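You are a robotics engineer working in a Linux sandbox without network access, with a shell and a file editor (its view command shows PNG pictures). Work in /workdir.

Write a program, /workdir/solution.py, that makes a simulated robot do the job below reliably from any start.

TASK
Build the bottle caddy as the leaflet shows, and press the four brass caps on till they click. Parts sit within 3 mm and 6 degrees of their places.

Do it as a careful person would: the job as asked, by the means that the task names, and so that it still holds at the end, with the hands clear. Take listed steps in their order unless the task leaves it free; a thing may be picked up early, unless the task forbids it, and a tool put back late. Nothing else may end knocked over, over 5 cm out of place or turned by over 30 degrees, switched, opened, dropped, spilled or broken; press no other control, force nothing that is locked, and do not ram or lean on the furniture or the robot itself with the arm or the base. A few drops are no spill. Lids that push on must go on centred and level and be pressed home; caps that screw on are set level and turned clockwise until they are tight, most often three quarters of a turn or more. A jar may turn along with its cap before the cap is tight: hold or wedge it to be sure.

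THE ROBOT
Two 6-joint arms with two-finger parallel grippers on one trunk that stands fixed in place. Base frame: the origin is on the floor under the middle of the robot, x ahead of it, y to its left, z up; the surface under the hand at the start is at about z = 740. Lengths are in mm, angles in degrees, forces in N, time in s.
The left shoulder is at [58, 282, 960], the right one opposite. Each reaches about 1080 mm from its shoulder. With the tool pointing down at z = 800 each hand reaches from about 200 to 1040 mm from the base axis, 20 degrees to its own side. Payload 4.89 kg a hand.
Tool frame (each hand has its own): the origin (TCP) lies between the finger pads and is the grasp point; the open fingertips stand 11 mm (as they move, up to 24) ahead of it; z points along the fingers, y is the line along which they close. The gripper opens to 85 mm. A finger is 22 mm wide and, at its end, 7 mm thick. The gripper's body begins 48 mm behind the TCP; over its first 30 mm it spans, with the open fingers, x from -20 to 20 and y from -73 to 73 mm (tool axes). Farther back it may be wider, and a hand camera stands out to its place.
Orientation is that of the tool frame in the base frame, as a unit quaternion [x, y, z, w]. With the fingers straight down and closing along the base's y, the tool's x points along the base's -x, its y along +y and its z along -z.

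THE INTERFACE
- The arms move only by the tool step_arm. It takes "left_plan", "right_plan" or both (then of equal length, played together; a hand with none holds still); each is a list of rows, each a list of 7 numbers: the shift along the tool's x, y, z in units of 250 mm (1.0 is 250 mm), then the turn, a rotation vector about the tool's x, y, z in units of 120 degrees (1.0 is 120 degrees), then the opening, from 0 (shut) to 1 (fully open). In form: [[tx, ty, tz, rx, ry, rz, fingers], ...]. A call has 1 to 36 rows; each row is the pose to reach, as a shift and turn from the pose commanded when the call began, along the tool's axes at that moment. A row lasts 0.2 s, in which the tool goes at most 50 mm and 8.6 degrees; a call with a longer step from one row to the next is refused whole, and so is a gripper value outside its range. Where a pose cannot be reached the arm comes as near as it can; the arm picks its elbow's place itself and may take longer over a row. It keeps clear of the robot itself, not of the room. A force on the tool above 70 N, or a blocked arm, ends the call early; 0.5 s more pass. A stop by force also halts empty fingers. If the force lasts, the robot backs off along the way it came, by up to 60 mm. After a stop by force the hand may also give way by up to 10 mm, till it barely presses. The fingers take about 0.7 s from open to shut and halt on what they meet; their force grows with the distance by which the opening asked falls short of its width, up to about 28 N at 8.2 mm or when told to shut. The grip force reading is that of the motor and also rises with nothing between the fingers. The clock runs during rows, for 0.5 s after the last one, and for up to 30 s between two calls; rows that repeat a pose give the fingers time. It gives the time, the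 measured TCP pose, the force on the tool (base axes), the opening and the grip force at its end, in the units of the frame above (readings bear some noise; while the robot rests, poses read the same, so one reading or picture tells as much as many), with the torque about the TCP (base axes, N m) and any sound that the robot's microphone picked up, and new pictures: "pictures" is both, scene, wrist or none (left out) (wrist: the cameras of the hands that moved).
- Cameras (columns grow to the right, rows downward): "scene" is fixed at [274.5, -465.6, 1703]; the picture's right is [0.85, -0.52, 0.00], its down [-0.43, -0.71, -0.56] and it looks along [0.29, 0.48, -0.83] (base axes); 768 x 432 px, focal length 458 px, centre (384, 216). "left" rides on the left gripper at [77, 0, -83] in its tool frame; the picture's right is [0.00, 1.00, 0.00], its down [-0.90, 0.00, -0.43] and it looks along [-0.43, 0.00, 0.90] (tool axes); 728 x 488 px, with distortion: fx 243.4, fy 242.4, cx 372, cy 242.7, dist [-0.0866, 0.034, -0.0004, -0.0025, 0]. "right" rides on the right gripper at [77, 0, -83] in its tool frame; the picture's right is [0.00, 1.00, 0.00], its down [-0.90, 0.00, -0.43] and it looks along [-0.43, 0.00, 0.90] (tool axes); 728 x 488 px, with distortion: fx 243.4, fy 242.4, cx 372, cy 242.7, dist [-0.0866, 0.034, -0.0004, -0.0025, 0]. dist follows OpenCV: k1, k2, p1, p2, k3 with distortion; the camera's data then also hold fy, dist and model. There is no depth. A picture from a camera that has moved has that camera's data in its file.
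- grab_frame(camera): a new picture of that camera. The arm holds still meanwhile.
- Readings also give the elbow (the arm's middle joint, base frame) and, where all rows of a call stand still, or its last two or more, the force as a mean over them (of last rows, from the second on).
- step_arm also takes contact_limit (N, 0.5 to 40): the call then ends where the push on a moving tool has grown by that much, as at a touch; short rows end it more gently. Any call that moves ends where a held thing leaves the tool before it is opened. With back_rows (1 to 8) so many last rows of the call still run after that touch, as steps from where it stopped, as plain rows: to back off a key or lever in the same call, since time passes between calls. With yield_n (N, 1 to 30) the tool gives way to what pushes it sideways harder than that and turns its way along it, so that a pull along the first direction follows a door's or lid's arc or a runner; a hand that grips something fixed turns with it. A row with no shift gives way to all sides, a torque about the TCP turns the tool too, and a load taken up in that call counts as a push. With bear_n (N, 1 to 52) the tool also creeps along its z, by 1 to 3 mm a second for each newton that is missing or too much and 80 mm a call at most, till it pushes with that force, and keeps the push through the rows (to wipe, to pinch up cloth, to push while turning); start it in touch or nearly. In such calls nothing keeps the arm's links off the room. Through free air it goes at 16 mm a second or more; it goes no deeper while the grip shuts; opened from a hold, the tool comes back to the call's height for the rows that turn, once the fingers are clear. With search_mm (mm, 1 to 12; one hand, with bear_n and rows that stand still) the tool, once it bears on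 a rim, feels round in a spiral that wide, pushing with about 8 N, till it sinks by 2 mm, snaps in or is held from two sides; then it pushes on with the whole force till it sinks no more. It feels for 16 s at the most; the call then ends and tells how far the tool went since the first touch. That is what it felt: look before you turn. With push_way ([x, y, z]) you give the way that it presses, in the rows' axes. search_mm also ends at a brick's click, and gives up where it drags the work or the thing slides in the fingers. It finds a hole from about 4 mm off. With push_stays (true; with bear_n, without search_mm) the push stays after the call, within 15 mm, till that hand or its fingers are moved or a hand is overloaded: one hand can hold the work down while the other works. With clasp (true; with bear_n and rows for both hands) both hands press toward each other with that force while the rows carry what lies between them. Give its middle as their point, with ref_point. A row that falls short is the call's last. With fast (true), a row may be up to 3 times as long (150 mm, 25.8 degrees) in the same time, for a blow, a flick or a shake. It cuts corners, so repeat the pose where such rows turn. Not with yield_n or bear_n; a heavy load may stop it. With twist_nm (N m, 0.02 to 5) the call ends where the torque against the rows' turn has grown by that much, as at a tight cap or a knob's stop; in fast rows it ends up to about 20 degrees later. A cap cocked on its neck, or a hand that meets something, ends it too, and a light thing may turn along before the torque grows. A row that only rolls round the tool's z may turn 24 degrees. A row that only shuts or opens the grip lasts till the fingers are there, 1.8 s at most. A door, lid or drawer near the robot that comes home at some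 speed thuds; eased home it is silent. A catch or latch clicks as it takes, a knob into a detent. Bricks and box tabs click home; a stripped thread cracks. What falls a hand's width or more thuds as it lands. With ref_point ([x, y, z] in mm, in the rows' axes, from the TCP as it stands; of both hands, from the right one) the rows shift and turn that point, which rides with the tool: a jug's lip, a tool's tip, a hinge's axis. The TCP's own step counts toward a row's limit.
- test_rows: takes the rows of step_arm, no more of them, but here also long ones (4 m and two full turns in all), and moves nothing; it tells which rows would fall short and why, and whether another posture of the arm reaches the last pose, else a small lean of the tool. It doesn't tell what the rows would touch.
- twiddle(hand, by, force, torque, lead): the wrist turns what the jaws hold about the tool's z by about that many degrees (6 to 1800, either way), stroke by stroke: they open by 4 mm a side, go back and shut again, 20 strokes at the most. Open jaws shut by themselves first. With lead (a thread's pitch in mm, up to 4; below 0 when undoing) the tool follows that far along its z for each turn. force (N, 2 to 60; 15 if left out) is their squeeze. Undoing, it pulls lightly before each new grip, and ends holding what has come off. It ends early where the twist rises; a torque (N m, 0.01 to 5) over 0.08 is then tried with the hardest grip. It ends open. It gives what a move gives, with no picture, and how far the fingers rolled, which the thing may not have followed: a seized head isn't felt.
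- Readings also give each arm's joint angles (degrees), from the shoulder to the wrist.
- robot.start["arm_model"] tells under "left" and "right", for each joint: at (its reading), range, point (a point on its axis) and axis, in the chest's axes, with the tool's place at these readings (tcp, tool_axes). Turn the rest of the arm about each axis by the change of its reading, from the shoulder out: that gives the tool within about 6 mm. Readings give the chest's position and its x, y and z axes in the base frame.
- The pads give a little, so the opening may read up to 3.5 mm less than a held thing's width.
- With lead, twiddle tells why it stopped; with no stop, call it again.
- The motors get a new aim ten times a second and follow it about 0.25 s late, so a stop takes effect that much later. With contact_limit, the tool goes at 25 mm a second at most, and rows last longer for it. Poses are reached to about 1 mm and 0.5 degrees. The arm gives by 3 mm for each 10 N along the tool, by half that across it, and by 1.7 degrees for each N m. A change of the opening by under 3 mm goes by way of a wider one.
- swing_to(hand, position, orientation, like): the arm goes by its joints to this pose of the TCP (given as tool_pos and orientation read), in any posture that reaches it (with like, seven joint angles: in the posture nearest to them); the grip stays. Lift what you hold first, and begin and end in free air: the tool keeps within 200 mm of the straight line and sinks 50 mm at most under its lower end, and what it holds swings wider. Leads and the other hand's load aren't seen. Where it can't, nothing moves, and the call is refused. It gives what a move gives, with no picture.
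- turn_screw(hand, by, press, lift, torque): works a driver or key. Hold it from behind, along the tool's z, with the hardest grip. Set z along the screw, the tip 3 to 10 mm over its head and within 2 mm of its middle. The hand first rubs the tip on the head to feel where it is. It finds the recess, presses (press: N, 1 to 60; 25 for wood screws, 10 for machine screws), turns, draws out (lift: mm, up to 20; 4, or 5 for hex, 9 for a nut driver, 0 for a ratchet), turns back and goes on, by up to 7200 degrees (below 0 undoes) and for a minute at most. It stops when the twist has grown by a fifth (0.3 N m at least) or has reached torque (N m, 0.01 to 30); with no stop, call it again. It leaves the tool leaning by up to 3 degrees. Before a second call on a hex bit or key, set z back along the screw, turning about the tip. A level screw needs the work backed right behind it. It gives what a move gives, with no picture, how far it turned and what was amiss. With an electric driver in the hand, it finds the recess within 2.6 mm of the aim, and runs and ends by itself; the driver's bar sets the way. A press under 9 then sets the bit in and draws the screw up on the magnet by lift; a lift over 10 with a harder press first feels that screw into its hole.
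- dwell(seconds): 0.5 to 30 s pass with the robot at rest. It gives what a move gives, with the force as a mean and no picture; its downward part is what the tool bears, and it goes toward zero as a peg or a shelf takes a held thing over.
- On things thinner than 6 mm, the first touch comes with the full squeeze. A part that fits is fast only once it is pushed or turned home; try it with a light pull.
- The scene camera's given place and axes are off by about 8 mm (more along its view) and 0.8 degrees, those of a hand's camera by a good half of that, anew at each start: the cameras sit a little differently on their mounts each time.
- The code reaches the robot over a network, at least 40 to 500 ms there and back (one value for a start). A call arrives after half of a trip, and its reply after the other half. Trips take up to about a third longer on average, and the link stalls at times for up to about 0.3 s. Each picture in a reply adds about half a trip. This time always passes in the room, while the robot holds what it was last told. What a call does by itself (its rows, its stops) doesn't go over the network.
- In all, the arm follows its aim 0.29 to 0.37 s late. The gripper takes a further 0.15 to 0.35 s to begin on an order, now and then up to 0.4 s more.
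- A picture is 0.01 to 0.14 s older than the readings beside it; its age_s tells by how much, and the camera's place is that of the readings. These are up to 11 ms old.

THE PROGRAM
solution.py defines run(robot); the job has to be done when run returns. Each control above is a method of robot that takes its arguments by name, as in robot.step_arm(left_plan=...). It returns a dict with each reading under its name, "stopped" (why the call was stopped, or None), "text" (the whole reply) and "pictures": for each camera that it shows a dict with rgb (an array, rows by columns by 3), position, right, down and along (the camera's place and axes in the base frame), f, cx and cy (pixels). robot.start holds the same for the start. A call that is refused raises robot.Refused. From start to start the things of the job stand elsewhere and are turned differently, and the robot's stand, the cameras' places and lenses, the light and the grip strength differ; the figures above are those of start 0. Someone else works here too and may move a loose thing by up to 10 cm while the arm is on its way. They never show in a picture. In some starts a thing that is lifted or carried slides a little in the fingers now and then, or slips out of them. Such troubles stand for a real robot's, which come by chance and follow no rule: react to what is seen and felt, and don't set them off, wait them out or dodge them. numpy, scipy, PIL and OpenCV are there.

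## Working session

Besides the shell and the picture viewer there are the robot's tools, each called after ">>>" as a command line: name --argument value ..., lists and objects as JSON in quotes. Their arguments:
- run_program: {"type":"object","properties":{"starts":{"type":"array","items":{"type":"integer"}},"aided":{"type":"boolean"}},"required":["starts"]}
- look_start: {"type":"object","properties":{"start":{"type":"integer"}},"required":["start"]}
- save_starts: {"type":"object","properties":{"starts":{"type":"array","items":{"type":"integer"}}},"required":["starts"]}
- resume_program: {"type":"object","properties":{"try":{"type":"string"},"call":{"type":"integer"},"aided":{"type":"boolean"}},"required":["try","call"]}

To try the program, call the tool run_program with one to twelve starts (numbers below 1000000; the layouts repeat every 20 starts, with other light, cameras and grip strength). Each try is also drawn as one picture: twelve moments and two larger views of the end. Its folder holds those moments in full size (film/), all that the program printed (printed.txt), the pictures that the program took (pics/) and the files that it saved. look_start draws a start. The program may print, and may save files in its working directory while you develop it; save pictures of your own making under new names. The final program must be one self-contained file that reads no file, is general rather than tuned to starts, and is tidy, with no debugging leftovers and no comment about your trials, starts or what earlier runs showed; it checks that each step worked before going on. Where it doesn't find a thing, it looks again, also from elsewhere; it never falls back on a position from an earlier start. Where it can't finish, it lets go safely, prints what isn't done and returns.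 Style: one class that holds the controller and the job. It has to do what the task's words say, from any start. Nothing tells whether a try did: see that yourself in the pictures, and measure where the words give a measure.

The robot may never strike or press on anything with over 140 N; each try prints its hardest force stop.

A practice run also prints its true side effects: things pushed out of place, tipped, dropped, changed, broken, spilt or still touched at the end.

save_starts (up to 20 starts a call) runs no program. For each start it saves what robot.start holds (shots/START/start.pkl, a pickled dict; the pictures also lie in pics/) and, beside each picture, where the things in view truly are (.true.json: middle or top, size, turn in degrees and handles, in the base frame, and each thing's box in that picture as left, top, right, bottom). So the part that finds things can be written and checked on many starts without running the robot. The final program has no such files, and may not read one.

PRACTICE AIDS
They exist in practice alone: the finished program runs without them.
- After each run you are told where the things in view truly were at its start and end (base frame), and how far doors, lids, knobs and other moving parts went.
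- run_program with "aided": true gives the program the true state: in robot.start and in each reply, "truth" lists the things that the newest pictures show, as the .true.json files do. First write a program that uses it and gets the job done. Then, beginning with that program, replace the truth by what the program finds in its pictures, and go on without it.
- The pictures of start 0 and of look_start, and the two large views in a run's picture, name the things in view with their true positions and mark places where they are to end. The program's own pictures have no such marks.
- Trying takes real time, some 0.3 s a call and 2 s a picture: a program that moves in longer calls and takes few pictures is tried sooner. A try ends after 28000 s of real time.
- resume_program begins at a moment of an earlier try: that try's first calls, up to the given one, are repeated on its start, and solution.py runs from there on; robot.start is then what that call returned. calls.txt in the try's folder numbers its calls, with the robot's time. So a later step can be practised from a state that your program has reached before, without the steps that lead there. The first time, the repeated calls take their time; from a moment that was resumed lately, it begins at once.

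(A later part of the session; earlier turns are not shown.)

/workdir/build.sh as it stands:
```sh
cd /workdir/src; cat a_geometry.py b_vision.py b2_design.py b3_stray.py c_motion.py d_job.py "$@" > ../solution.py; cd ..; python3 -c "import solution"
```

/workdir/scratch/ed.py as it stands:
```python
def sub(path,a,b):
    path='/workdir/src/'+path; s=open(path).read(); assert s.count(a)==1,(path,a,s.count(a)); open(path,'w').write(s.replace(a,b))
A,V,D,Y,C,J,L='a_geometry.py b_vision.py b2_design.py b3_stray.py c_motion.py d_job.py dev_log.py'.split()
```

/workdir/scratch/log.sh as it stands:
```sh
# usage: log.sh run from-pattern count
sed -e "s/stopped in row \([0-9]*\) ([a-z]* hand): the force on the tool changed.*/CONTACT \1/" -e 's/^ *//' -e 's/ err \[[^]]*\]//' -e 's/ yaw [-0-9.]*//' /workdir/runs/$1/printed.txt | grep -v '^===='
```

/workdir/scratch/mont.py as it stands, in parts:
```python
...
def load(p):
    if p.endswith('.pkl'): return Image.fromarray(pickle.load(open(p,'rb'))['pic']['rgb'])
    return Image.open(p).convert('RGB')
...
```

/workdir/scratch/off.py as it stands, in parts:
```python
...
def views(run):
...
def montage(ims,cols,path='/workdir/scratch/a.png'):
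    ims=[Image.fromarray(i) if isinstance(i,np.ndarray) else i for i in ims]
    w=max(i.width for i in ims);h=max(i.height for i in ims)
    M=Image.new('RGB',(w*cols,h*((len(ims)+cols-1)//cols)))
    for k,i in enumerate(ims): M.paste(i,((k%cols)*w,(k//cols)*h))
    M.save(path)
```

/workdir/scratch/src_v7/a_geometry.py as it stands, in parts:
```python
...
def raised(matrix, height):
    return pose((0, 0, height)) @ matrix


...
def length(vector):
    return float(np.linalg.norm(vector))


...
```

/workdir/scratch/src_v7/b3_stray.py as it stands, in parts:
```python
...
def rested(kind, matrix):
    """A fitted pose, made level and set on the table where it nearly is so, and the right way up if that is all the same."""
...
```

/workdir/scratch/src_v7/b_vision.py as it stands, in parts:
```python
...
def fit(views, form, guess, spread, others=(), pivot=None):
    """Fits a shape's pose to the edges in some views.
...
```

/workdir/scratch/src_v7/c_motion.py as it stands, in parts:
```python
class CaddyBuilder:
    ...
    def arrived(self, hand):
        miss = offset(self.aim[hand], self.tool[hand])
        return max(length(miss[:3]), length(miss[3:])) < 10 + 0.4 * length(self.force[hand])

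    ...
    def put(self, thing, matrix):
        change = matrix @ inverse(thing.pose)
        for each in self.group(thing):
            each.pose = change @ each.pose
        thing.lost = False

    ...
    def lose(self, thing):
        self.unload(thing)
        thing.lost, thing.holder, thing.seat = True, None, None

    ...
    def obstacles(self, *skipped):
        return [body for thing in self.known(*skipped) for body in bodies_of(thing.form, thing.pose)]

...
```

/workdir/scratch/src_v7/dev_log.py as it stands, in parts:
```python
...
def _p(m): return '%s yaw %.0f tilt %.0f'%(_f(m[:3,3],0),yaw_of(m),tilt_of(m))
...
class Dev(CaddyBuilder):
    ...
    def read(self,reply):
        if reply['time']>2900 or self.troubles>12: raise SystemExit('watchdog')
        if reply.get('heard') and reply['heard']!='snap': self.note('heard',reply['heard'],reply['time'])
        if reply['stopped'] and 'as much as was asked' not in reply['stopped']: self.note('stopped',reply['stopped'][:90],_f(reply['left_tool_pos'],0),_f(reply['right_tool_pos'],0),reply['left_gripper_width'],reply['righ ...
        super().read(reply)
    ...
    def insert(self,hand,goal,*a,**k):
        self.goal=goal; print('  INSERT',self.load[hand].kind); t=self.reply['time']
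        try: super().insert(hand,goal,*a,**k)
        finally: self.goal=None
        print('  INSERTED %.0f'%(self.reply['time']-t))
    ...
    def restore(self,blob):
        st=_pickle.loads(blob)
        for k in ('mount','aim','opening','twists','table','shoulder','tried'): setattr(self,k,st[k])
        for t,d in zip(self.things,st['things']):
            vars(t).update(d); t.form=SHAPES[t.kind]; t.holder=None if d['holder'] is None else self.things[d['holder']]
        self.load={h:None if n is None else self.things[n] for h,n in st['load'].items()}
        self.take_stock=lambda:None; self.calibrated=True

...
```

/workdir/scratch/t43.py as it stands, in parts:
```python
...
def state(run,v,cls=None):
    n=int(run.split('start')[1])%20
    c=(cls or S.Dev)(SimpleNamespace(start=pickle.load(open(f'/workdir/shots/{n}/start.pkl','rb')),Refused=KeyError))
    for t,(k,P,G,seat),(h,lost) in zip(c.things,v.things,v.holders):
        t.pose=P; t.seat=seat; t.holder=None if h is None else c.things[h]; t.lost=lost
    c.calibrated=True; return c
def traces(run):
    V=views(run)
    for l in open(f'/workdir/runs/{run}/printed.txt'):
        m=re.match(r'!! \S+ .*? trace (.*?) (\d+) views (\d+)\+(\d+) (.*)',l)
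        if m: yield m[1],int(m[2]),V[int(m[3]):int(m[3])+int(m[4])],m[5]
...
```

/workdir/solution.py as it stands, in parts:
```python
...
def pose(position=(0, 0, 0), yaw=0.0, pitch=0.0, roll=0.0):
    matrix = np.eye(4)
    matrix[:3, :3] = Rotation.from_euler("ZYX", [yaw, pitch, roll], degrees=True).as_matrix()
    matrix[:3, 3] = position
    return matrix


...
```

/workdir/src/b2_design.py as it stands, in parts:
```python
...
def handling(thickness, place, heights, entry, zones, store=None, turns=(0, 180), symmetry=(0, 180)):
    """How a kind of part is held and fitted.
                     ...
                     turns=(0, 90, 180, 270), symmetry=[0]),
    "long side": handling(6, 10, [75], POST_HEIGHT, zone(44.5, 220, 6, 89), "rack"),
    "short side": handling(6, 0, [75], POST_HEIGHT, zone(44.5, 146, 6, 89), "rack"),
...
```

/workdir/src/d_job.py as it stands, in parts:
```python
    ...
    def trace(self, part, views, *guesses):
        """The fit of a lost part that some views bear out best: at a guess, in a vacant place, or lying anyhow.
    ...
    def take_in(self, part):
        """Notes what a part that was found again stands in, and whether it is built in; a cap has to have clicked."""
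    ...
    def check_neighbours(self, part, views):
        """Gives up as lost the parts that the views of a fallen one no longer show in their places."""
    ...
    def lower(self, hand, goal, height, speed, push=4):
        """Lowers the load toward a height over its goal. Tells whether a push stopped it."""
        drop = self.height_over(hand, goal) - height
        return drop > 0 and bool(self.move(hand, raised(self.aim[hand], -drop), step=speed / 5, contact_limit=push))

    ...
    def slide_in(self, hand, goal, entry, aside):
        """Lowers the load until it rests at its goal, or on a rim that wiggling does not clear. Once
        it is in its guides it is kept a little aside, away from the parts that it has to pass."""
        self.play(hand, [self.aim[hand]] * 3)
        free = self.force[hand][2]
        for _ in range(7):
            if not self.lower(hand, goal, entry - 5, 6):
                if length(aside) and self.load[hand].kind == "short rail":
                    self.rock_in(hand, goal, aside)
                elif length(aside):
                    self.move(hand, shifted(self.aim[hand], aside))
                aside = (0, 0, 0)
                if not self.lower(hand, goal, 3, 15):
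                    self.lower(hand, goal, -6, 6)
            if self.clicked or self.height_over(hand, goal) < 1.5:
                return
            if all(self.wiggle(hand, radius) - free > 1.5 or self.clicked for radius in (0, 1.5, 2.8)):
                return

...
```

```bash
cd /workdir; sed -n 425,550p runs/014_start106/printed.txt | cut -c1-175 | sed 's/yaw [-0-9.]* //'; echo; sed -n 372,425p runs/014_start103/printed.txt | cut -c1-175| sed 's/yaw [-0-9.]* //'
```

```text
    r 648.6 2 [503.2 117.5 949.5] d [3.1 -7.2 1.6] F [0.1 -0.0 -0.0] w 20.2    
  view 79 right
  measure long side 9 d [1.1 -0.3 -0.1 0.0 -0.0 -0.2] n 203 sup 0.98  
    r 650.8 4 [501.8 189.0 895.4] d [2.9 -6.1 2.6] F [0.0 0.1 -0.7] w 20.2    
  view 80 right
  measure long side 9 d [0.2 -0.2 -0.3 0.1 0.1 -0.1] n 349 sup 0.94  
    r 652.6 2 [502.3 189.2 870.4] d [3.6 -6.1 2.9] F [-0.2 0.0 -0.2] w 20.2    
    r 653.9 2 [500.3 195.0 867.2] d [4.8 -5.7 2.2] F [0.7 -0.3 -0.9] w 20.2    
    r 656.8 2 [499.7 194.6 821.8] d [4.2 -6.1 -0.2] F [0.4 -0.3 0.5] w 20.2    5
    r 658.1 2 [499.8 194.8 823.8] d [4.3 -5.9 -1.0] F [0.0 -0.1 0.5] w 20.2    5
    r 660.0 2 [499.8 195.0 823.8] d [4.3 -5.7 -1.0] F [0.0 0.5 0.0] w 6.0    
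    r 661.6 4 [498.0 195.2 861.7] d [2.5 -5.5 1.9] F [0.4 -0.4 -0.6] w 6.0    
    r 666.2 18 [543.0 -166.8 991.9] d [2.2 -5.4 -1.9] F [0.1 -0.6 -0.7] w 6.0    
  view 81 right
  measure base 1 d [-0.1 -0.5 -0.0 0.0 -0.0 0.1] n 1253 sup 0.85  
  measure post 11 d [-0.0 -0.1 -0.0 0.1 -0.2 -0.1] n 91 sup 0.93  vs seat [-0.5 0.1 -0.5 0.3 0.1 -0.2]
  measure post 13 d [-0.1 0.2 -0.0 0.0 -0.2 -0.0] n 118 sup 0.94  vs seat [-0.7 0.2 0.3 0.2 0.1 -0.2]
    l 670.9 14 [450.7 83.3 1050.4] d [-3.1 -0.6 -0.8] F [0.1 0.7 0.2] w 19.7    
    l 673.0 2 [450.9 83.4 1050.3] d [-2.9 -0.5 -0.9] F [-0.0 -0.1 -0.1] w 85.4    
  view 82 left
  grip 1 0 d [0.1 0.0 -0.5 -0.0 -0.1 0.0] n 240 sup 0.96
    r 675.7 6 [511.6 -104.3 945.6] d [0.2 -5.8 -0.2] F [-1.2 -0.2 -1.2] w 6.0    
  view 83 right
  measure base 1 d [0.1 0.3 0.0 0.0 -0.0 0.0] n 2293 sup 0.81  
  measure post 11 d [-0.1 -0.3 0.0 -0.1 -0.1 -0.2] n 110 sup 0.94  vs seat [-0.7 -0.1 -0.5 0.3 0.0 -0.3]
  measure post 13 d [-0.3 0.1 -0.0 -0.0 -0.1 -0.0] n 117 sup 0.94  vs seat [-1.0 0.3 0.3 0.1 -0.0 -0.2]
    l 678.2 2 [450.9 83.4 1050.3] d [-2.9 -0.5 -0.9] F [-0.1 -0.0 0.0] w 85.4    
  view 84 left
  grip 1 0 d [-0.0 -0.0 -0.3 0.0 0.2 0.0] n 129 sup 0.96
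  INSERT long side
    r 680.2 2 [512.8 -104.4 926.5] d [1.3 -5.9 -0.3] F [0.5 -0.1 -0.5] w 6.0 rel [0.9 6.1 92.7 0.1 0.3 -0.3]   
    r 681.5 2 [511.7 -99.2 927.1] d [1.4 -5.9 -0.0] F [0.0 -0.1 -1.0] w 6.0 rel [-0.3 0.9 93.3 0.1 0.3 -0.3]   
    r 683.0 3 [511.8 -99.3 927.2] d [1.5 -6.0 0.1] F [0.1 0.1 -0.6] w 6.0 rel [-0.4 1.1 93.4 0.1 0.3 -0.3]   
    r 685.7 9 [514.1 -99.1 921.9] d [3.8 -5.8 3.2] F [-0.5 -1.0 2.8] w 6.0 rel [-3.4 2.1 88.2 0.2 1.0 -0.4]   4
    r 686.9 2 [512.8 -99.8 921.8] d [2.2 -5.8 3.1] F [-0.7 -0.3 3.0] w 6.0 rel [-1.7 1.9 88.1 0.1 0.8 -0.3]   
    r 691.7 30 [514.0 -101.2 869.4] d [3.4 -7.2 35.8] F [0.4 0.5 1.8] w 6.0 rel [-2.3 3.9 35.7 0.2 0.9 -0.2] CONTACT  4
    r 693.4 4 [513.8 -101.3 869.3] d [-0.2 -0.1 1.4] F [-0.1 0.1 2.4] w 6.0 rel [-2.2 3.9 35.6 0.2 1.0 -0.2]   
    r 699.3 25 [513.1 -100.8 869.4] d [-0.9 0.4 1.6] F [-0.3 -0.5 2.8] w 6.0 rel [-1.3 3.2 35.7 0.3 0.6 -0.2]   
    r 705.2 25 [513.6 -101.2 869.5] d [-0.4 0.0 1.7] F [-2.0 -1.1 5.8] w 6.0 rel [-1.4 3.9 35.7 0.4 0.5 -0.2]   
!! 705.2 long side stuck at 35.7
  view 85 right
  view 86 left
  grip 1 0 d [0.1 -0.0 0.0 -0.0 0.8 -0.0] n 75 sup 0.25
  grip 4 0.0 d [-5.1 0.0 20.7 -0.0 0.8 -0.0] n 74 sup 0.79
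  grip 4 12.0 d [-5.1 0.0 20.8 -0.0 0.8 -0.0] n 74 sup 0.79
  grip 4 24.0 d [-5.0 -0.0 20.9 0.0 0.8 -0.0] n 74 sup 0.79
  grip 4 36.0 d [2.9 -0.0 20.8 0.0 0.8 0.0] n 62 sup 0.50
!! 705.2 long side slid [-5.1 20.7 0.8]
    r 707.8 2 [513.2 -101.5 876.6] d [-0.8 -0.3 0.1] F [0.4 0.5 -0.1] w 6.0 rel [-4.9 3.8 22.0 0.2 -0.5 -0.2]   
    r 709.1 2 [507.1 -100.3 876.4] d [0.6 0.5 1.3] F [0.2 1.2 -0.9] w 6.0 rel [0.2 0.2 21.8 0.2 -0.5 -0.2]   
    r 710.6 3 [507.1 -100.4 876.3] d [0.6 0.4 1.2] F [-0.1 -0.0 -1.0] w 6.0 rel [0.2 0.3 21.7 0.2 -0.5 -0.2]   
    r 713.1 9 [507.4 -99.8 869.1] d [0.9 1.0 3.1] F [0.6 0.6 -0.1] w 6.0 rel [-0.3 -0.2 14.5 0.2 -0.5 -0.2] CONTACT  4
    r 714.9 4 [507.5 -99.8 868.9] d [0.1 0.0 1.3] F [0.7 0.1 2.2] w 6.0 rel [-0.1 -0.2 14.3 0.1 -0.8 -0.2]   
    r 720.8 25 [507.9 -100.2 868.7] d [0.5 -0.4 1.3] F [0.5 0.6 2.4] w 6.0 rel [-0.2 0.3 14.1 0.1 -0.8 -0.2]   
    r 726.7 25 [506.9 -100.1 868.4] d [-0.5 -0.3 1.2] F [0.1 1.5 2.9] w 6.0 rel [0.6 -0.2 13.8 0.1 -0.8 -0.3]   
!! 726.7 long side stuck at 13.8
  view 87 right
  view 88 left
  grip 1 0 d [0.4 -0.0 -4.1 0.1 -0.9 0.0] n 63 sup 0.74
  grip 4 0.0 d [-3.8 0.0 -4.9 -0.0 -0.6 0.0] n 64 sup 0.57
  grip 4 12.0 d [0.4 -0.0 -4.7 0.0 -0.6 0.0] n 64 sup 0.63
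!! 726.7 long side slid [0.4 -4.1 -0.9]
    r 729.0 2 [506.7 -100.2 875.0] d [-0.7 -0.4 -0.5] F [-0.4 0.5 -0.2] w 6.0 rel [-0.5 0.0 24.8 0.3 0.3 -0.2]   
    r 730.3 2 [507.2 -102.4 874.0] d [-0.2 -0.7 0.3] F [1.3 0.4 -0.5] w 6.0 rel [-0.0 2.3 23.8 0.3 0.3 -0.3]   
    r 731.8 3 [507.1 -102.3 873.9] d [-0.3 -0.6 0.2] F [0.3 0.4 -0.5] w 6.0 rel [0.0 2.1 23.7 0.3 0.3 -0.3]   
    r 734.2 8 [507.9 -101.8 868.3] d [0.5 -0.1 2.9] F [0.0 0.2 0.5] w 6.0 rel [-0.8 1.7 18.0 0.1 0.2 0.2] CONTACT  4
    r 735.9 4 [507.9 -101.7 868.3] d [0.0 0.1 1.5] F [-0.3 0.2 2.4] w 6.0 rel [-0.6 1.7 18.0 0.2 0.1 0.2]   
    r 741.8 25 [508.8 -102.5 868.2] d [0.9 -0.7 1.4] F [-1.3 0.2 3.3] w 6.0 rel [-1.3 2.7 17.9 0.1 0.2 0.3]   
    r 747.6 25 [507.7 -101.3 868.2] d [-0.2 0.5 1.5] F [-2.5 0.1 5.6] w 6.0 rel [-0.6 1.3 17.9 0.2 0.1 0.1]   
!! 747.6 long side stuck at 17.9
  view 89 right
  view 90 left
  grip 1 0 d [0.1 0.0 0.5 -0.0 0.0 0.0] n 63 sup 0.83
    r 749.8 2 [508.1 -101.0 873.9] d [0.2 0.8 -1.0] F [0.0 0.8 -1.3] w 6.0 rel [-1.3 1.2 23.6 0.2 0.2 0.2]   
    r 751.1 2 [507.2 -99.3 872.6] d [0.8 0.2 -0.8] F [-0.3 0.0 0.2] w 6.0 rel [-1.2 -0.7 22.3 0.2 0.2 0.2]   
    r 752.4 2 [506.4 -99.8 872.8] d [0.4 -0.2 -1.1] F [-0.2 -1.3 0.0] w 6.0 rel [-0.2 -0.6 22.5 0.2 0.2 0.2]   
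    r 753.8 3 [506.4 -99.8 872.7] d [0.4 -0.2 -1.2] F [-0.1 0.2 -0.8] w 6.0 rel [-0.2 -0.6 22.4 0.2 0.2 0.2]   
    r 756.2 8 [506.3 -99.5 869.2] d [0.3 0.1 2.6] F [1.2 0.2 0.4] w 6.0 rel [-0.7 -1.2 19.0 0.1 0.5 0.2] CONTACT  4
    r 757.9 4 [506.3 -99.5 869.3] d [0.0 0.0 1.6] F [0.2 0.2 0.3] w 6.0 rel [-0.7 -1.2 19.1 0.1 0.5 0.2]   
    r 759.2 5 [507.0 -99.1 869.2] d [0.7 0.4 5.5] F [0.3 -0.6 0.1] w 6.0 rel [-1.7 -1.2 19.0 0.1 0.6 0.2] CONTACT  4
    r 760.9 4 [506.3 -99.2 869.3] d [-0.7 -0.1 1.6] F [2.2 -0.9 2.2] w 6.0 rel [-1.0 -1.2 19.1 0.2 0.6 0.1]   
    r 766.9 25 [506.6 -99.6 869.0] d [-0.4 -0.5 1.3] F [1.0 0.5 2.4] w 6.0 rel [-0.8 -1.1 18.8 -0.1 0.4 0.1]   
    r 772.9 25 [506.9 -99.2 868.3] d [-0.1 -0.1 0.8] F [-0.1 -0.2 1.8] w 6.0 rel [-0.8 -1.1 18.0 0.1 0.1 0.2]   
!! 772.9 long side stuck at 18.0
  view 91 right
  view 92 left
  grip 1 0 d [0.3 -0.0 -1.5 0.0 -0.3 0.0] n 65 sup 0.67
  grip 4 0.0 d [-4.2 0.0 -1.8 -0.0 -0.2 -0.0] n 63 sup 0.62
  grip 4 12.0 d [0.4 -0.0 -1.5 0.0 -0.3 0.0] n 65 sup 0.58
    r 775.3 2 [507.5 -98.8 876.0] d [0.5 0.3 0.2] F [0.0 -0.4 -1.4] w 6.0 rel [-2.1 -1.3 25.8 0.1 0.5 0.1]   
    r 776.6 2 [506.3 -100.7 874.4] d [0.8 0.5 0.8] F [2.3 1.1 0.3] w 6.0 rel [0.7 -0.0 24.1 0.0 -0.1 -0.1]   
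    r 777.9 2 [506.2 -101.0 874.5] d [1.0 0.5 1.3] F [4.9 3.3 1.5] w 6.0 rel [0.8 0.2 24.2 0.1 0.0 -0.1]   
    r 779.3 3 [506.2 -101.0 874.5] d [1.0 0.5 1.3] F [4.4 2.6 1.6] w 6.0 rel [0.8 0.2 24.2 0.1 0.0 -0.1]   
    r 781.4 9 [506.6 -101.5 869.3] d [1.4 -0.0 5.0] F [2.9 2.3 -0.3] w 6.0 rel [-0.3 0.7 19.1 -0.0 0.6 -0.2] CONTACT  4
    r 783.0 4 [506.3 -101.1 869.2] d [-0.3 0.4 1.4] F [3.3 0.7 1.9] w 6.0 rel [-0.2 0.4 19.0 0.1 0.6 -0.1]   
    r 784.9 5 [506.4 -101.2 868.5] d [-0.2 0.3 4.5] F [1.2 1.5 -0.8] w 6.0 rel [-0.8 0.5 18.4 0.0 1.0 -0.2] CONTACT  4
    r 786.5 4 [506.5 -101.1 868.2] d [0.1 0.1 1.2] F [-0.1 -0.3 0.7] w 6.0 rel [-1.0 0.3 18.1 -0.1 1.0 -0.2]   
    r 788.1 4 [506.9 -101.0 868.0] d [0.5 0.2 3.9] F [0.0 -0.2 0.4] w 6.0 rel [-1.6 0.4 18.0 -0.0 1.1 -0.2] CONTACT  4
    r 789.8 4 [507.0 -100.9 868.0] d [0.1 0.1 1.5] F [-0.1 -0.2 2.7] w 6.0 rel [-1.7 0.5 18.0 0.1 1.1 -0.2]   
    r 791.3 4 [507.0 -100.9 868.0] d [0.1 0.1 4.2] F [1.4 -0.1 1.3] w 6.0 rel [-1.7 0.3 18.0 -0.0 1.1 -0.2] CONTACT  4
    r 793.0 4 [507.0 -100.9 868.0] d [0.0 0.0 1.5] F [-0.4 -0.3 2.6] w 6.0 rel [-1.5 0.3 17.9 -0.1 1.0 -0.2]   
    r 794.4 4 [507.0 -100.9 868.0] d [0.0 0.0 4.2] F [0.6 -0.7 1.2] w 6.0 rel [-1.5 0.5 17.9 0.0 1.0 -0.2] CONTACT  4
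    r 796.1 4 [507.6 -100.4 868.0] d [0.6 0.5 1.5] F [-1.2 -0.9 4.8] w 6.0 rel [-2.4 0.3 18.0 0.1 1.1 -0.2]   
    r 802.0 25 [507.9 -101.2 868.1] d [0.9 -0.3 1.6] F [1.6 1.5 4.8] w 6.0 rel [-2.6 1.0 18.1 -0.0 1.2 -0.2]   
    r 807.9 25 [507.2 -99.4 868.1] d [0.2 1.5 1.6] F [-1.9 -1.5 5.9] w 6.0 rel [-2.5 -0.7 18.1 0.1 1.1 -0.3]   
!! 807.9 long side stuck at 18.1
  view 93 right
  view 94 left
  grip 1 0 d [-0.4 -0.0 -1.2 0.0 1.0 -0.0] n 65 sup 0.77
  grip 4 0.0 d [-1.0 0.0 -1.4 0.0 1.1 0.0] n 64 sup 0.61
  grip 4 12.0 d [-0.9 -0.0 -1.3 0.0 1.1 0.0] n 64 sup 0.61
    r 810.3 2 [507.7 -100.2 873.3] d [0.7 0.7 -1.6] F [-0.4 -0.5 -0.8] w 6.0 rel [-1.3 -0.0 24.2 -0.0 0.0 -0.2]   
    r 811.6 2 [508.1 -98.8 872.7] d [0.2 1.3 -0.8] F [0.1 -0.1 -0.4] w 6.0 rel [-2.3 -1.1 23.6 -0.0 0.0 -0.2]   
    r 812.9 2 [508.6 -99.8 873.6] d [0.8 1.0 -0.3] F [0.0 1.1 -1.6] w 6.0 rel [-2.3 -0.0 24.5 -0.0 0.0 -0.2]   
    r 814.3 3 [508.5 -99.8 873.5] d [0.7 1.0 -0.4] F [0.1 -0.4 -0.8] w 6.0 rel [-2.2 -0.0 24.4 -0.0 0.0 -0.2]   
    r 816.7 8 [507.4 -100.3 868.0] d [-0.4 0.5 2.1] F [-0.3 0.6 0.5] w 6.0 rel [-1.2 -0.0 18.9 -0.0 0.1 -0.2] CONTACT  4
    r 818.4 4 [507.4 -100.3 868.0] d [0.0 0.0 1.5] F [-0.3 -0.4 2.7] w 6.0 rel [-1.1 0.2 18.9 0.1 0.1 -0.2]   
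    r 824.3 25 [507.1 -100.6 868.0] d [-0.3 -0.3 1.5] F [-1.1 -1.4 3.3] w 6.0 rel [-0.7 0.5 18.9 0.2 0.1 -0.2]   
    r 830.2 25 [507.3 -99.8 867.8] d [-0.1 0.5 1.3] F [-0.7 -1.5 3.9] w 6.0 rel [-1.2 -0.2 18.7 0.2 0.1 -0.2]   
!! 830.2 long side stuck at 18.7
  view 95 right
  view 96 left
  grip 1 0 d [-0.1 0.0 0.0 0.0 0.0 0.0] n 64 sup 0.81
    r 832.3 2 [507.7 -100.4 875.0] d [0.3 -0.1 0.3] F [-0.2 -0.3 0.2] w 6.0 rel [-1.4 0.2 25.9 -0.0 0.1 -0.2]   
    r 835.0 9 [507.0 -100.9 950.1] d [-0.4 -0.6 -0.7] F [0.1 0.5 -0.7] w 6.0 rel [-0.4 0.3 101.0 -0.0 0.0 -0.2]   
!! 835.0 long side TROUBLE the long side did not go in

    r 595.4 24 [782.3 -188.6 978.9] d [0.2 1.3 -0.4] F [0.1 -0.7 -0.3] w 38.3    
    r 597.4 2 [782.2 -188.8 979.1] d [0.1 1.1 -0.2] F [0.1 0.1 -0.1] w 85.3    
  view 79 right
  grip 1 0 d [-0.2 0.0 0.1 -0.0 -0.1 -0.0] n 137 sup 0.87
    l 600.3 6 [657.1 -52.8 947.1] d [0.9 0.1 1.3] F [-0.8 0.4 -1.5] w 6.0    
  view 80 left
  measure base 1 d [0.0 0.1 0.0 0.0 -0.0 -0.1] n 2163 sup 0.65  
  measure post 12 d [0.1 -0.3 -0.0 -0.0 -0.0 0.0] n 93 sup 0.79  vs seat [0.1 -0.7 0.1 0.2 -0.2 -0.2]
  measure post 13 d [-0.0 0.2 -0.0 -0.0 -0.0 0.1] n 169 sup 0.90  vs seat [-0.4 1.1 0.4 0.3 -0.1 0.3]
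    r 603.9 2 [782.2 -189.7 979.2] d [0.1 0.4 -0.1] F [-0.5 -0.3 -0.8] w 85.3    
  view 81 right
  grip 1 0 d [-0.6 0.0 0.5 -0.0 0.2 -0.0] n 237 sup 0.88
  INSERT long side
    l 605.9 2 [656.2 -52.4 925.9] d [0.1 0.6 -0.9] F [0.9 0.0 -1.0] w 6.0 rel [-0.7 -0.6 92.2 -0.2 0.1 -0.0]   
    l 607.5 3 [656.1 -52.3 925.8] d [-0.0 0.7 -1.0] F [-0.3 0.2 -0.9] w 6.0 rel [-0.6 -0.8 92.1 -0.2 0.1 -0.0]   
    l 609.8 7 [656.2 -52.0 919.2] d [0.1 1.0 -0.5] F [-0.2 0.1 -0.8] w 6.0 rel [-0.9 -0.9 85.5 -0.2 0.1 -0.0]   4
    l 611.1 2 [656.2 -52.0 919.0] d [-0.5 1.6 -0.7] F [0.1 -0.4 -0.7] w 6.0 rel [-0.9 -0.9 85.3 -0.2 0.1 -0.0]   
    l 617.0 29 [657.1 -53.4 852.0] d [0.4 0.2 14.6] F [1.0 0.3 0.4] w 6.0 rel [-0.6 0.7 18.3 -0.2 0.1 -0.0] CONTACT  4
    l 618.7 4 [657.1 -53.4 852.0] d [0.0 0.0 1.5] F [0.5 0.3 2.6] w 6.0 rel [-0.6 0.7 18.3 -0.2 0.1 -0.0]   
    l 624.6 25 [656.4 -52.7 852.2] d [-0.7 0.7 1.7] F [0.9 0.8 2.9] w 6.0 rel [-0.6 -0.3 18.5 -0.2 0.1 -0.0]   
    l 630.6 25 [657.3 -53.6 852.1] d [0.2 -0.2 1.6] F [0.2 0.9 3.8] w 6.0 rel [-0.6 1.0 18.4 -0.2 0.1 -0.0]   
!! 630.6 long side stuck at 18.4
  view 82 left
  view 83 right
  grip 1 0 d [-0.7 -0.0 -0.2 -0.0 0.1 -0.0] n 82 sup 0.93
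  grip 1 18.360399096789592 d [0.1 0.0 15.1 -0.0 -0.3 0.0] n 73 sup 0.74
    l 633.3 2 [656.6 -54.0 858.4] d [-0.5 -0.6 -0.3] F [0.0 0.1 -1.2] w 6.0 rel [0.2 0.8 24.7 -0.2 0.1 -0.0]   
    l 634.6 2 [655.7 -53.7 857.4] d [-0.4 -0.7 0.0] F [0.3 -0.4 -0.8] w 6.0 rel [0.6 -0.0 23.7 -0.2 0.1 -0.0]   
    l 636.2 3 [655.7 -53.7 857.4] d [-0.4 -0.7 0.0] F [0.0 0.2 -0.6] w 6.0 rel [0.6 -0.0 23.7 -0.2 0.1 -0.0]   
    l 638.6 8 [656.6 -52.7 852.1] d [0.5 0.3 2.8] F [1.4 0.6 -0.3] w 6.0 rel [-0.7 -0.1 18.4 -0.2 0.1 -0.0] CONTACT  4
    l 640.3 4 [656.7 -52.6 852.1] d [0.1 0.1 1.5] F [0.1 0.6 2.3] w 6.0 rel [-0.9 -0.1 18.4 -0.2 0.1 -0.0]   
    l 646.3 25 [656.8 -52.2 851.8] d [0.2 0.5 1.2] F [0.5 1.0 4.3] w 6.0 rel [-1.2 -0.3 18.1 -0.2 0.1 -0.1]   
    l 652.2 25 [656.3 -52.1 851.9] d [-0.3 0.6 1.6] F [0.7 0.8 4.0] w 6.0 rel [-0.9 -0.8 18.2 -0.2 0.1 -0.1]   
!! 652.2 long side stuck at 18.2
  view 84 left
  view 85 right
  grip 1 0 d [-0.8 -0.0 -0.2 -0.0 0.1 -0.0] n 82 sup 0.93
  grip 1 18.160359856536843 d [-0.1 0.0 15.5 -0.0 -0.4 0.0] n 72 sup 0.69
    l 654.9 2 [655.7 -52.6 858.0] d [-0.9 0.1 -0.5] F [0.4 0.2 -1.0] w 6.0 rel [-0.2 -0.8 24.3 -0.2 0.1 -0.1]   
    l 656.3 2 [656.1 -54.0 856.9] d [-0.8 -0.1 -0.3] F [-0.4 0.1 -0.9] w 6.0 rel [0.4 0.5 23.2 -0.1 0.2 -0.1]   
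    l 657.6 2 [656.7 -54.5 857.8] d [-0.7 -0.7 0.5] F [0.5 0.2 -0.1] w 6.0 rel [0.4 1.3 24.1 -0.2 0.1 -0.1]   
    l 659.1 3 [656.7 -54.5 857.8] d [-0.7 -0.7 0.5] F [-0.4 0.6 -0.6] w 6.0 rel [0.4 1.3 24.1 -0.2 0.1 -0.1]   
    l 661.7 9 [657.2 -53.7 852.0] d [-0.2 0.1 3.4] F [-0.5 -0.5 1.2] w 6.0 rel [-0.5 1.0 18.3 -0.2 0.1 -0.1] CONTACT  4
    l 663.5 4 [657.3 -53.6 851.9] d [0.1 0.1 1.4] F [0.3 0.0 2.6] w 6.0 rel [-0.6 1.0 18.2 -0.2 0.1 -0.1]   
    l 669.4 25 [657.9 -53.6 850.5] d [0.7 0.1 0.1] F [-0.6 0.2 -0.9] w 6.0 rel [-1.1 1.4 16.8 -0.2 0.1 -0.1]   
    l 671.0 3 [657.8 -53.6 849.2] d [0.6 0.1 0.2] F [-0.3 0.4 -1.0] w 6.0 rel [-1.0 1.4 15.5 -0.2 0.1 -0.1]   4
    l 672.3 2 [657.7 -54.6 849.0] d [-0.0 -0.3 -0.0] F [-1.4 1.4 -0.7] w 6.0 rel [-0.2 1.6 15.3 -0.5 0.1 -0.1]   
    l 674.4 6 [657.2 -54.8 836.9] d [-0.5 -0.5 0.1] F [-0.1 1.7 -1.3] w 6.0 rel [0.1 1.4 3.2 -0.5 0.2 -0.1]   4
    l 676.5 9 [657.1 -54.5 834.2] d [-0.6 -0.2 6.6] F [-1.1 1.1 -0.4] w 6.0 rel [0.1 1.1 0.5 -0.5 0.1 -0.1] CONTACT  4
  INSERTED 73
    l 678.6 6 [657.6 -54.7 834.2] d [0.5 -0.2 0.0] F [-0.1 0.4 -0.1] w 9.9    
    l 680.4 2 [657.9 -54.4 834.5] d [0.8 0.1 0.3] F [0.0 0.1 -0.0] w 19.9    
    l 682.3 5 [658.4 -55.9 903.0] d [1.0 -0.8 -1.2] F [0.3 -0.1 1.6] w 19.9    
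  view 86 right
```

```bash
cd /workdir/scratch; export OMP_NUM_THREADS=1; cat > u5.py <<'E'
from t43 import *
ims=[]
for run,ii in (('014_start103',(82,83)),('014_start106',(89,90))):
    V=views(run)
    for i in ii:
        v=V[i]; im=Image.fromarray(np.clip((v.rgb/255.)**0.7*255,0,255).astype(np.uint8)); ims.append(im)
montage(ims,2)
E
python3 u5.py; grep -h "stuck at" ../runs/01[2-4]*/printed.txt | awk '{$1="";$2="";print}' | sort | uniq -c | sort -k2 | awk '{printf "%s;",$0}' | tr -s ' '
```

```text
 2 cap stuck at 10.6; 1 cap stuck at 10.7; 1 cap stuck at 10.8; 1 cap stuck at 10.9; 1 cap stuck at 13.7; 1 cap stuck at 32.6; 1 cap stuck at 33.9; 1 cap stuck at 35.1; 1 cap stuck at 35.2; 1 cap stuck at 36.1; 1 cap stuck at 36.2; 1 cap stuck at 36.8; 1 cap stuck at 37.2; 2 cap stuck at 37.4; 2 cap stuck at 37.5; 1 cap stuck at 37.7; 1 cap stuck at 37.8; 2 cap stuck at 38.1; 1 cap stuck at 38.8; 2 cap stuck at 39.3; 2 cap stuck at 39.6; 1 cap stuck at 40.1; 2 cap stuck at 40.3; 1 cap stuck at 40.5; 1 cap stuck at 40.7; 2 cap stuck at 40.9; 1 cap stuck at 41.0; 1 cap stuck at 41.2; 1 cap stuck at 41.3; 1 cap stuck at 41.9; 1 cap stuck at 42.0; 1 cap stuck at 42.1; 1 cap stuck at 42.7; 1 cap stuck at 42.8; 1 cap stuck at 42.9; 1 cap stuck at 43.2; 1 cap stuck at 43.4; 1 cap stuck at 43.5; 1 cap stuck at 43.6; 1 cap stuck at 43.7; 1 cap stuck at 44.0; 1 cap stuck at 44.1; 1 cap stuck at 44.6; 1 cap stuck at 44.7; 1 cap stuck at 44.8; 1 cap stuck at 45.4; 1 cap stuck at 45.8; 1 cap stuck at 46.8; 1 cap stuck at 47.6; 2 cap stuck at 47.8; 1 cap stuck at 48.5; 1 cap stuck at 50.7; 1 cap stuck at 52.2; 1 cap stuck at 7.9; 1 handle stuck at 33.8; 1 long rail stuck at 11.4; 1 long rail stuck at 11.6; 1 long rail stuck at 11.7; 1 long rail stuck at 21.7; 1 long rail stuck at 27.5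; 1 long side stuck at 13.8; 1 long side stuck at 17.9; 1 long side stuck at 18.0; 1 long side stuck at 18.1; 1 long side stuck at 18.2; 1 long side stuck at 18.4; 1 long side stuck at 18.7; 1 long side stuck at 35.7; 1 post stuck at 13.8; 1 post stuck at 14.2; 1 post stuck at 14.6; 1 post stuck at 15.2; 1 post stuck at 15.3; 1 post stuck at 15.4; 1 post stuck at 15.6; 4 post stuck at 3.6; 1 post stuck at 3.7; 1 post stuck at 3.8; 1 post stuck at 5.6; 1 post stuck at 6.9; 1 short rail stuck at 14.0; 1 short rail stuck at 5.4;
```

View /workdir/scratch/a.png

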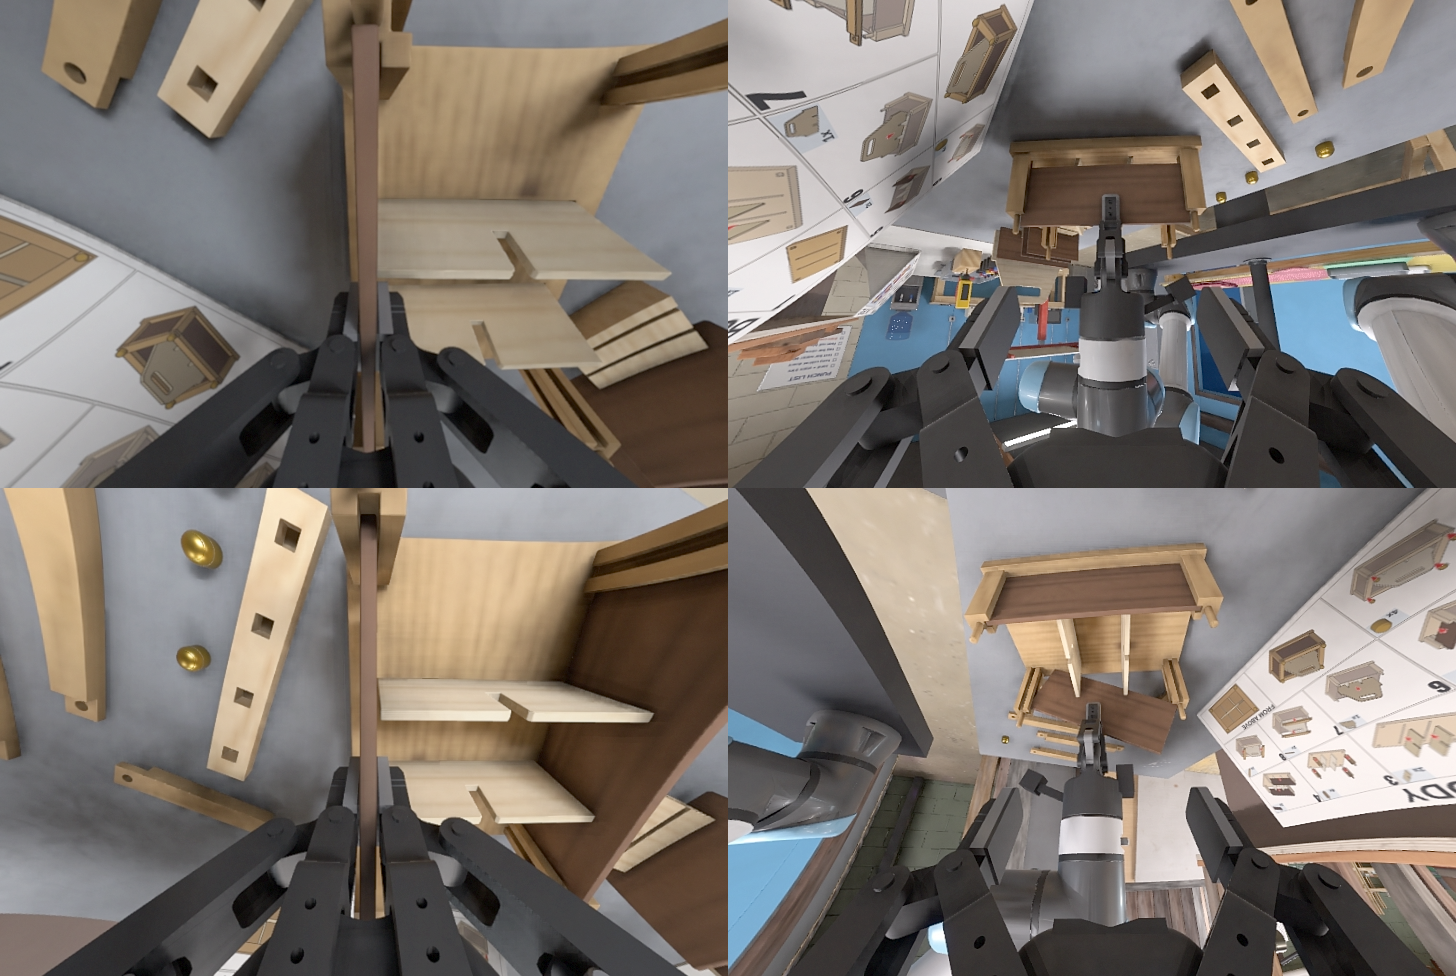

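```bash
cd /workdir/scratch; export OMP_NUM_THREADS=1; grep -c STRAIGHTEN ../runs/01[34]*/printed.txt | sed 's/.*start//; s/.printed.txt//' | tr '\n' ' '; cat > e2.py <<'E'
from ed import *
sub(J,'''            if not self.lower(hand, goal, entry - 5, 6):
''','''            if not self.lower(hand, goal, entry - 5, 6) and self.force[hand][2] - free < 2:
''')
sub(D,'''"long side": handling(6, 10, [75]''','''"long side": handling(6, 3, [75]''')
sub(C,'''< 10 + 0.4 * length(self.force[hand])''','''< 15 + 0.4 * length(self.force[hand])''')
E
python3 e2.py; cd ..; sh build.sh dev_log.py; cd scratch; cat > u6.py <<'E'
from t43 import *
# has_risen margins in aim_at views
import collections
for run in sys.argv[1:]:
    V=views(run); L=open(f'/workdir/runs/{run}/printed.txt').read().split('\n'); kind=None; own=[]; out=[]
    for i,l in enumerate(L):
        m=re.match(r'== INSTALL (.*) \[',l)
        if m: kind=m[1]; own=[]
        m=re.match(r'  view (\d+)',l)
        if m and L[i+1].startswith('  measure base') and L[i+2].startswith('  measure post') and kind!='post' and 'vs seat' in L[i+2]:
            own.append(V[int(m[1])])
            if len(own)==2 and kind not in('cap',):
                c=state(run,V[int(m[1])+1])
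                for t,(k,P,G,seat) in zip(c.things,V[int(m[1])+1].things): t.grip=G
                for l2 in L[i+2:i+4]:
                    m2=re.match(r'  measure post (\d+)',l2)
                    if m2:
                        p=c.things[int(m2[1])]
                        a,b=(S.fit(own,p.form,S.raised(p.pose,h),(1,1,1,.7,.7,1),c.obstacles(p)) for h in (0,13))
                        out.append('%s%.2f/%.2f%s'%(kind[0]+kind.split()[-1][0],a.support,b.support,'!!!' if b.count>60 and b.support>max(.6,a.support+.15) else ''))
    print(run[4:],*out)
E
(python3 u6.py 014_start101 014_start103 014_start105 014_start106 014_start107 014_start108 > o1.txt &  python3 u6.py 014_start109 014_start110 014_start111 014_start112 014_start114 014_start117 > o2.txt; wait); cat o1.txt o2.txt
```

```text
80:0 82:0 83:0 84:0 85:0 89:0 93:0 94:0 95:0 96:0 98:0 99:0 101:0 103:2 105:0 106:2 107:0 108:0 109:0 110:0 111:0 112:0 114:0 117:0 start101 ls0.91/0.83 ls0.81/0.26 ls0.80/0.32 ls0.87/0.85 ss0.80/0.41 ss0.88/0.66 ss0.89/0.61 ss0.64/0.30 lr0.00/0.00 lr0.72/0.64 lr0.91/0.60 lr0.00/0.00 sr0.00/0.00 sr0.82/0.53 sr0.86/0.62 sr0.00/0.00
start103 ls0.80/0.42 ls0.90/0.74 ls0.87/0.30 ls0.90/0.74 ss0.83/0.54 ss0.82/0.47 ss0.74/0.47 ss0.81/0.62 lr0.91/0.59 lr0.00/0.00 lr0.85/0.56 lr0.00/0.00 sr0.77/0.52 sr0.00/0.00 sr0.63/0.52 sr0.00/0.00
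start105 ls0.82/0.72 ls0.62/0.36 ls0.72/0.27 ls0.87/0.84 ss0.79/0.45 ss0.84/0.62 ss0.80/0.33 ss0.87/0.64 lr0.82/0.44 lr0.00/0.00 lr0.00/0.00 lr0.90/0.50 sr0.85/0.36 sr1.00/0.00 sr0.76/0.52 sr0.00/0.00
start106 ls0.78/0.42 ls0.92/0.74 ls0.93/0.48 ls0.94/0.80 ls0.91/0.36 ls0.92/0.77 ss0.85/0.65 ss0.72/0.51 ss0.77/0.57 ss0.75/0.48 lr0.83/0.42 lr0.00/0.00 lr0.89/0.59 lr0.00/0.00 sr0.81/0.54 sr0.00/0.00 sr0.82/0.66 sr0.70/0.57
start107 ls0.76/0.34 ls0.86/0.75 ls0.77/0.73 ls0.82/0.33 ss0.82/0.54 ss0.76/0.27 ss0.88/0.39 ss0.88/0.55 lr0.00/0.00 lr0.69/0.43 lr0.88/0.46 lr0.00/0.00 sr0.00/0.00 sr0.62/0.45 sr0.71/0.47 sr0.00/0.00
start108 ls0.90/0.77 ls0.83/0.39 ls0.97/0.95 ls0.84/0.23 ss0.82/0.41 ss0.80/0.56 ss0.68/0.38 ss0.87/0.61 lr0.00/0.00 lr0.81/0.47 lr1.00/0.80 lr0.81/0.65 sr1.00/0.69 sr0.94/0.59 sr1.00/0.53 sr0.88/0.51
start109 ls0.93/0.87 ls0.77/0.31 ls0.87/0.75 ls0.86/0.31 ss0.86/0.62 ss0.87/0.53 ss0.89/0.38 ss0.82/0.53 lr0.86/0.49 lr0.74/0.00 lr0.92/0.53 lr0.00/0.00 sr0.00/0.00 sr0.87/0.40 sr0.88/0.59 sr1.00/1.00
start110 ls0.75/0.30 ls0.85/0.84 ls0.81/0.29 ls0.88/0.77 ss0.79/0.37 ss0.79/0.59 ss0.84/0.61 ss0.80/0.41 lr0.00/0.00 lr0.80/0.47 lr0.00/0.00 lr0.84/0.55 sr0.88/0.48 sr0.00/0.00 sr0.96/0.99 sr0.70/0.41
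start111 ls0.84/0.67 ls0.78/0.31 ls0.80/0.45 ls0.86/0.74 ss0.86/0.50 ss0.80/0.60
start112 ls0.86/0.48 ls0.94/0.88 ls0.96/0.85 ls0.72/0.40 ss0.67/0.39 ss0.86/0.61 ss0.84/0.47 ss0.89/0.59 lr0.81/0.58 lr0.00/0.00 lr0.00/0.00 lr0.93/0.55 sr0.00/0.00 sr0.89/0.57 sr0.00/0.00 sr0.93/0.57
start114 ls0.91/0.35 ls0.94/0.84 ls0.89/0.33 ls0.95/0.89 ss0.92/0.71 ss0.85/0.46 ss0.91/0.61 ss0.76/0.34 lr0.88/0.48 lr0.00/0.00 lr0.85/0.43 lr0.00/0.00 sr0.88/0.57 sr0.00/0.00 sr0.89/0.56 sr1.00/0.00
start117 ls0.94/0.84 ls0.84/0.29 ls0.76/0.47 ls0.86/0.75 ss0.76/0.53 ss0.78/0.53 ss0.71/0.57 ss0.82/0.51 lr0.00/0.00 lr0.87/0.48 lr0.89/0.50 lr0.00/0.00 sr0.00/0.00 sr0.71/0.50 sr0.91/0.48 sr0.00/1.00
```

```bash
cd /workdir/scratch; export OMP_NUM_THREADS=1; cat > u7.py <<'E'
from t43 import *
run='014_start111'
T=list(traces(run))
for k in map(int,sys.argv[1:]):
    kind,num,vs,old=T[k]
    c=state(run,vs[-1]); part=c.things[num]; c.lose(part); c.metas=[vars(v) for v in vs]
    print('OLD',kind,old); f=c.trace(part,vs)
    if f.support>.6:
        c.put(part,S.rested(part.kind,f.pose)); c.take_in(part); c.check_neighbours(part,vs)
E
(python3 u7.py 0 1 2 3 7 8 > o1.txt 2>&1 & python3 u7.py 9 10 11 14 15 17 > o2.txt 2>&1; wait); cat o1.txt o2.txt
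```

```text
OLD short side [760 56 760] yaw 97 tilt 0 sup 0.83 n 439 69s 
!! 0.0  trace short side 6 views 0+8 [760 56 760] yaw 97 tilt 0 sup 0.83 n 439 25s 
!! 0.0  in base seated
OLD short side [765 57 760] yaw 97 tilt 3 sup 0.69 n 440 40s 
!! 0.0  trace short side 6 views 0+8 [759 56 760] yaw 97 tilt 0 sup 0.68 n 440 22s 
!! 0.0  in base seated
OLD divider [902 -31 812] yaw 85 tilt 147 sup 0.60 n 710 26s 
!! 0.0  trace divider 4 views 0+8 [681 46 753] yaw 97 tilt 11 sup 0.75 n 705 26s 
!! 0.0  in base 
OLD divider [868 42 746] yaw -95 tilt 31 sup 0.59 n 865 41s 
!! 0.0  trace divider 4 views 0+8 [679 45 753] yaw 97 tilt 13 sup 0.94 n 609 26s 
!! 0.0  in base 
OLD divider [678 45 753] yaw 97 tilt 13 sup 0.89 n 615 60s 
!! 0.0  trace divider 4 views 0+8 [679 45 753] yaw 97 tilt 13 sup 0.94 n 614 24s 
!! 0.0  in base 
OLD short side [610 195 751] yaw -180 tilt 0 sup 0.92 n 669 40s 
!! 0.0  trace short side 6 views 0+8 [610 195 751] yaw -180 tilt 0 sup 0.92 n 669 18s 
!! 0.0  in rack 
OLD short side [610 195 750] yaw -180 tilt 0 sup 0.90 n 707 44s 
!! 0.0  trace short side 6 views 0+8 [610 195 750] yaw -180 tilt 0 sup 0.90 n 707 20s 
!! 0.0  in rack 
!! 0.0  neighbour gone post 12
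OLD post [871 -43 770] yaw -25 tilt 92 sup 0.48 n 585 53s 
!! 0.0  trace post 12 views 0+8 [752 136 760] yaw -173 tilt 1 sup 0.44 n 545 40s 
OLD post [901 222 799] yaw -117 tilt 108 sup 0.38 n 611 44s 
!! 0.0  trace post 12 views 0+8 [758 138 773] yaw -167 tilt 0 sup 0.91 n 1021 35s 
!! 0.0  in base 
OLD post [756 139 760] yaw -172 tilt 0 sup 0.54 n 512 40s 
!! 0.0  trace post 12 views 0+7 [757 138 773] yaw -172 tilt 0 sup 0.80 n 513 29s 
!! 0.0  in base 
OLD post [751 136 760] yaw -172 tilt 0 sup 0.49 n 696 40s 
!! 0.0  trace post 12 views 0+8 [758 138 773] yaw -167 tilt 0 sup 0.91 n 650 31s 
!! 0.0  in base 
OLD post [749 136 759] yaw -82 tilt 0 sup 0.58 n 584 29s 
!! 0.0  trace post 12 views 0+8 [758 137 772] yaw -171 tilt 0 sup 0.89 n 666 24s 
!! 0.0  in base 
```

```bash
cd /workdir/scratch; cat resume.py; python3 -c "
import pickle;print(sorted(pickle.load(open('/workdir/runs/014_start111/states.pkl','rb'))))"; grep -n " 12[89][0-9]\.\| 130[0-9]\." ../runs/014_start111/calls.txt | cut -c1-150 | tail -12
```

```text
import sys,pickle,base64,zlib
run,t=sys.argv[1],float(sys.argv[2])
st=pickle.load(open(f'/workdir/runs/{run}/states.pkl','rb')); k=max(x for x in st if x<=t+0.05)
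open('/workdir/solution.py','a').write('\nSTATE=%r\n'%base64.b64encode(zlib.compress(st[k])))
L=[l.split() for l in open(f'/workdir/runs/{run}/calls.txt') if l.split()[0].isdigit()]
print(k,[l for l in L if abs(float(l[1])-k)<1.2])
[122.8, 205.6, 254.4, 308.5, 360.5, 419.6, 482.3, 550.0, 659.3, 720.9, 1217.4]
520:520 1284.8 s step_arm
521:521 1287.0 s step_arm
522:522 1289.0 s step_arm
523:523 1290.6 s step_arm
524:524 1292.5 s step_arm
525:525 1296.8 s step_arm
526:526 1301.9 s step_arm
527:527 1304.1 s step_arm
528:528 1304.2 s grab_frame
529:529 1307.0 s step_arm
530:530 1307.1 s grab_frame
531:531 1309.9 s step_arm
```

```bash
cd /workdir/scratch; cat > e3.py <<'E'
from ed import *
sub(L,"""'shoulder','tried'): setattr(self,k,st[k])""","""'shoulder','tried'): setattr(self,k,getattr(self,k) if st[k] is None else st[k])""")
E
python3 e3.py; cd ..; sh build.sh dev_log.py; cat > scratch/u8.py <<'E'
import sys,pickle,base64,zlib
sys.path.insert(0,'/workdir'); import solution as S
st=pickle.loads(pickle.load(open('/workdir/runs/014_start111/states.pkl','rb'))[1217.4])
st0=pickle.loads(pickle.load(open('/workdir/runs/014_start111/states.pkl','rb'))[659.3])
st['aim']=st['opening']=None; st['tried']=[]; st['things']=st0['things']
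for t in st['things']: print(t['kind'],S._p(t['pose']),t['holder'],t['seat'] is not None,t['lost'])
st['things'][6]['pose']=S.pose((610,195,750),180)
open('/workdir/solution.py','a').write('\nSTATE=%r\n'%base64.b64encode(zlib.compress(pickle.dumps(st))))
E
python3 scratch/u8.py | head -16
```

```text
leaflet [875 125 740] yaw -4 tilt 0 None False False
base [643 42 760] yaw 7 tilt 0 None False False
rack [610 306 740] yaw 90 tilt 0 None False False
stand [610 -200 740] yaw 0 tilt 0 None False False
divider [681 47 752] yaw 97 tilt 0 1 True False
divider [605 37 753] yaw 97 tilt 0 1 True False
short side [610 269 750] yaw -180 tilt 0 2 False False
short side [610 306 750] yaw -180 tilt 0 2 False False
long side [633 120 759] yaw -173 tilt 1 1 True False
long side [653 -39 759] yaw -173 tilt 1 1 True False
handle [610 417 750] yaw -180 tilt 0 2 False False
post [537 -53 759] yaw 8 tilt 0 1 True False
post [749 135 759] yaw -172 tilt 0 1 True False
post [769 -23 760] yaw 98 tilt 0 1 True False
post [517 106 760] yaw -83 tilt 0 1 True False
long rail [634 -382 740] yaw -2 tilt 0 None False False
```

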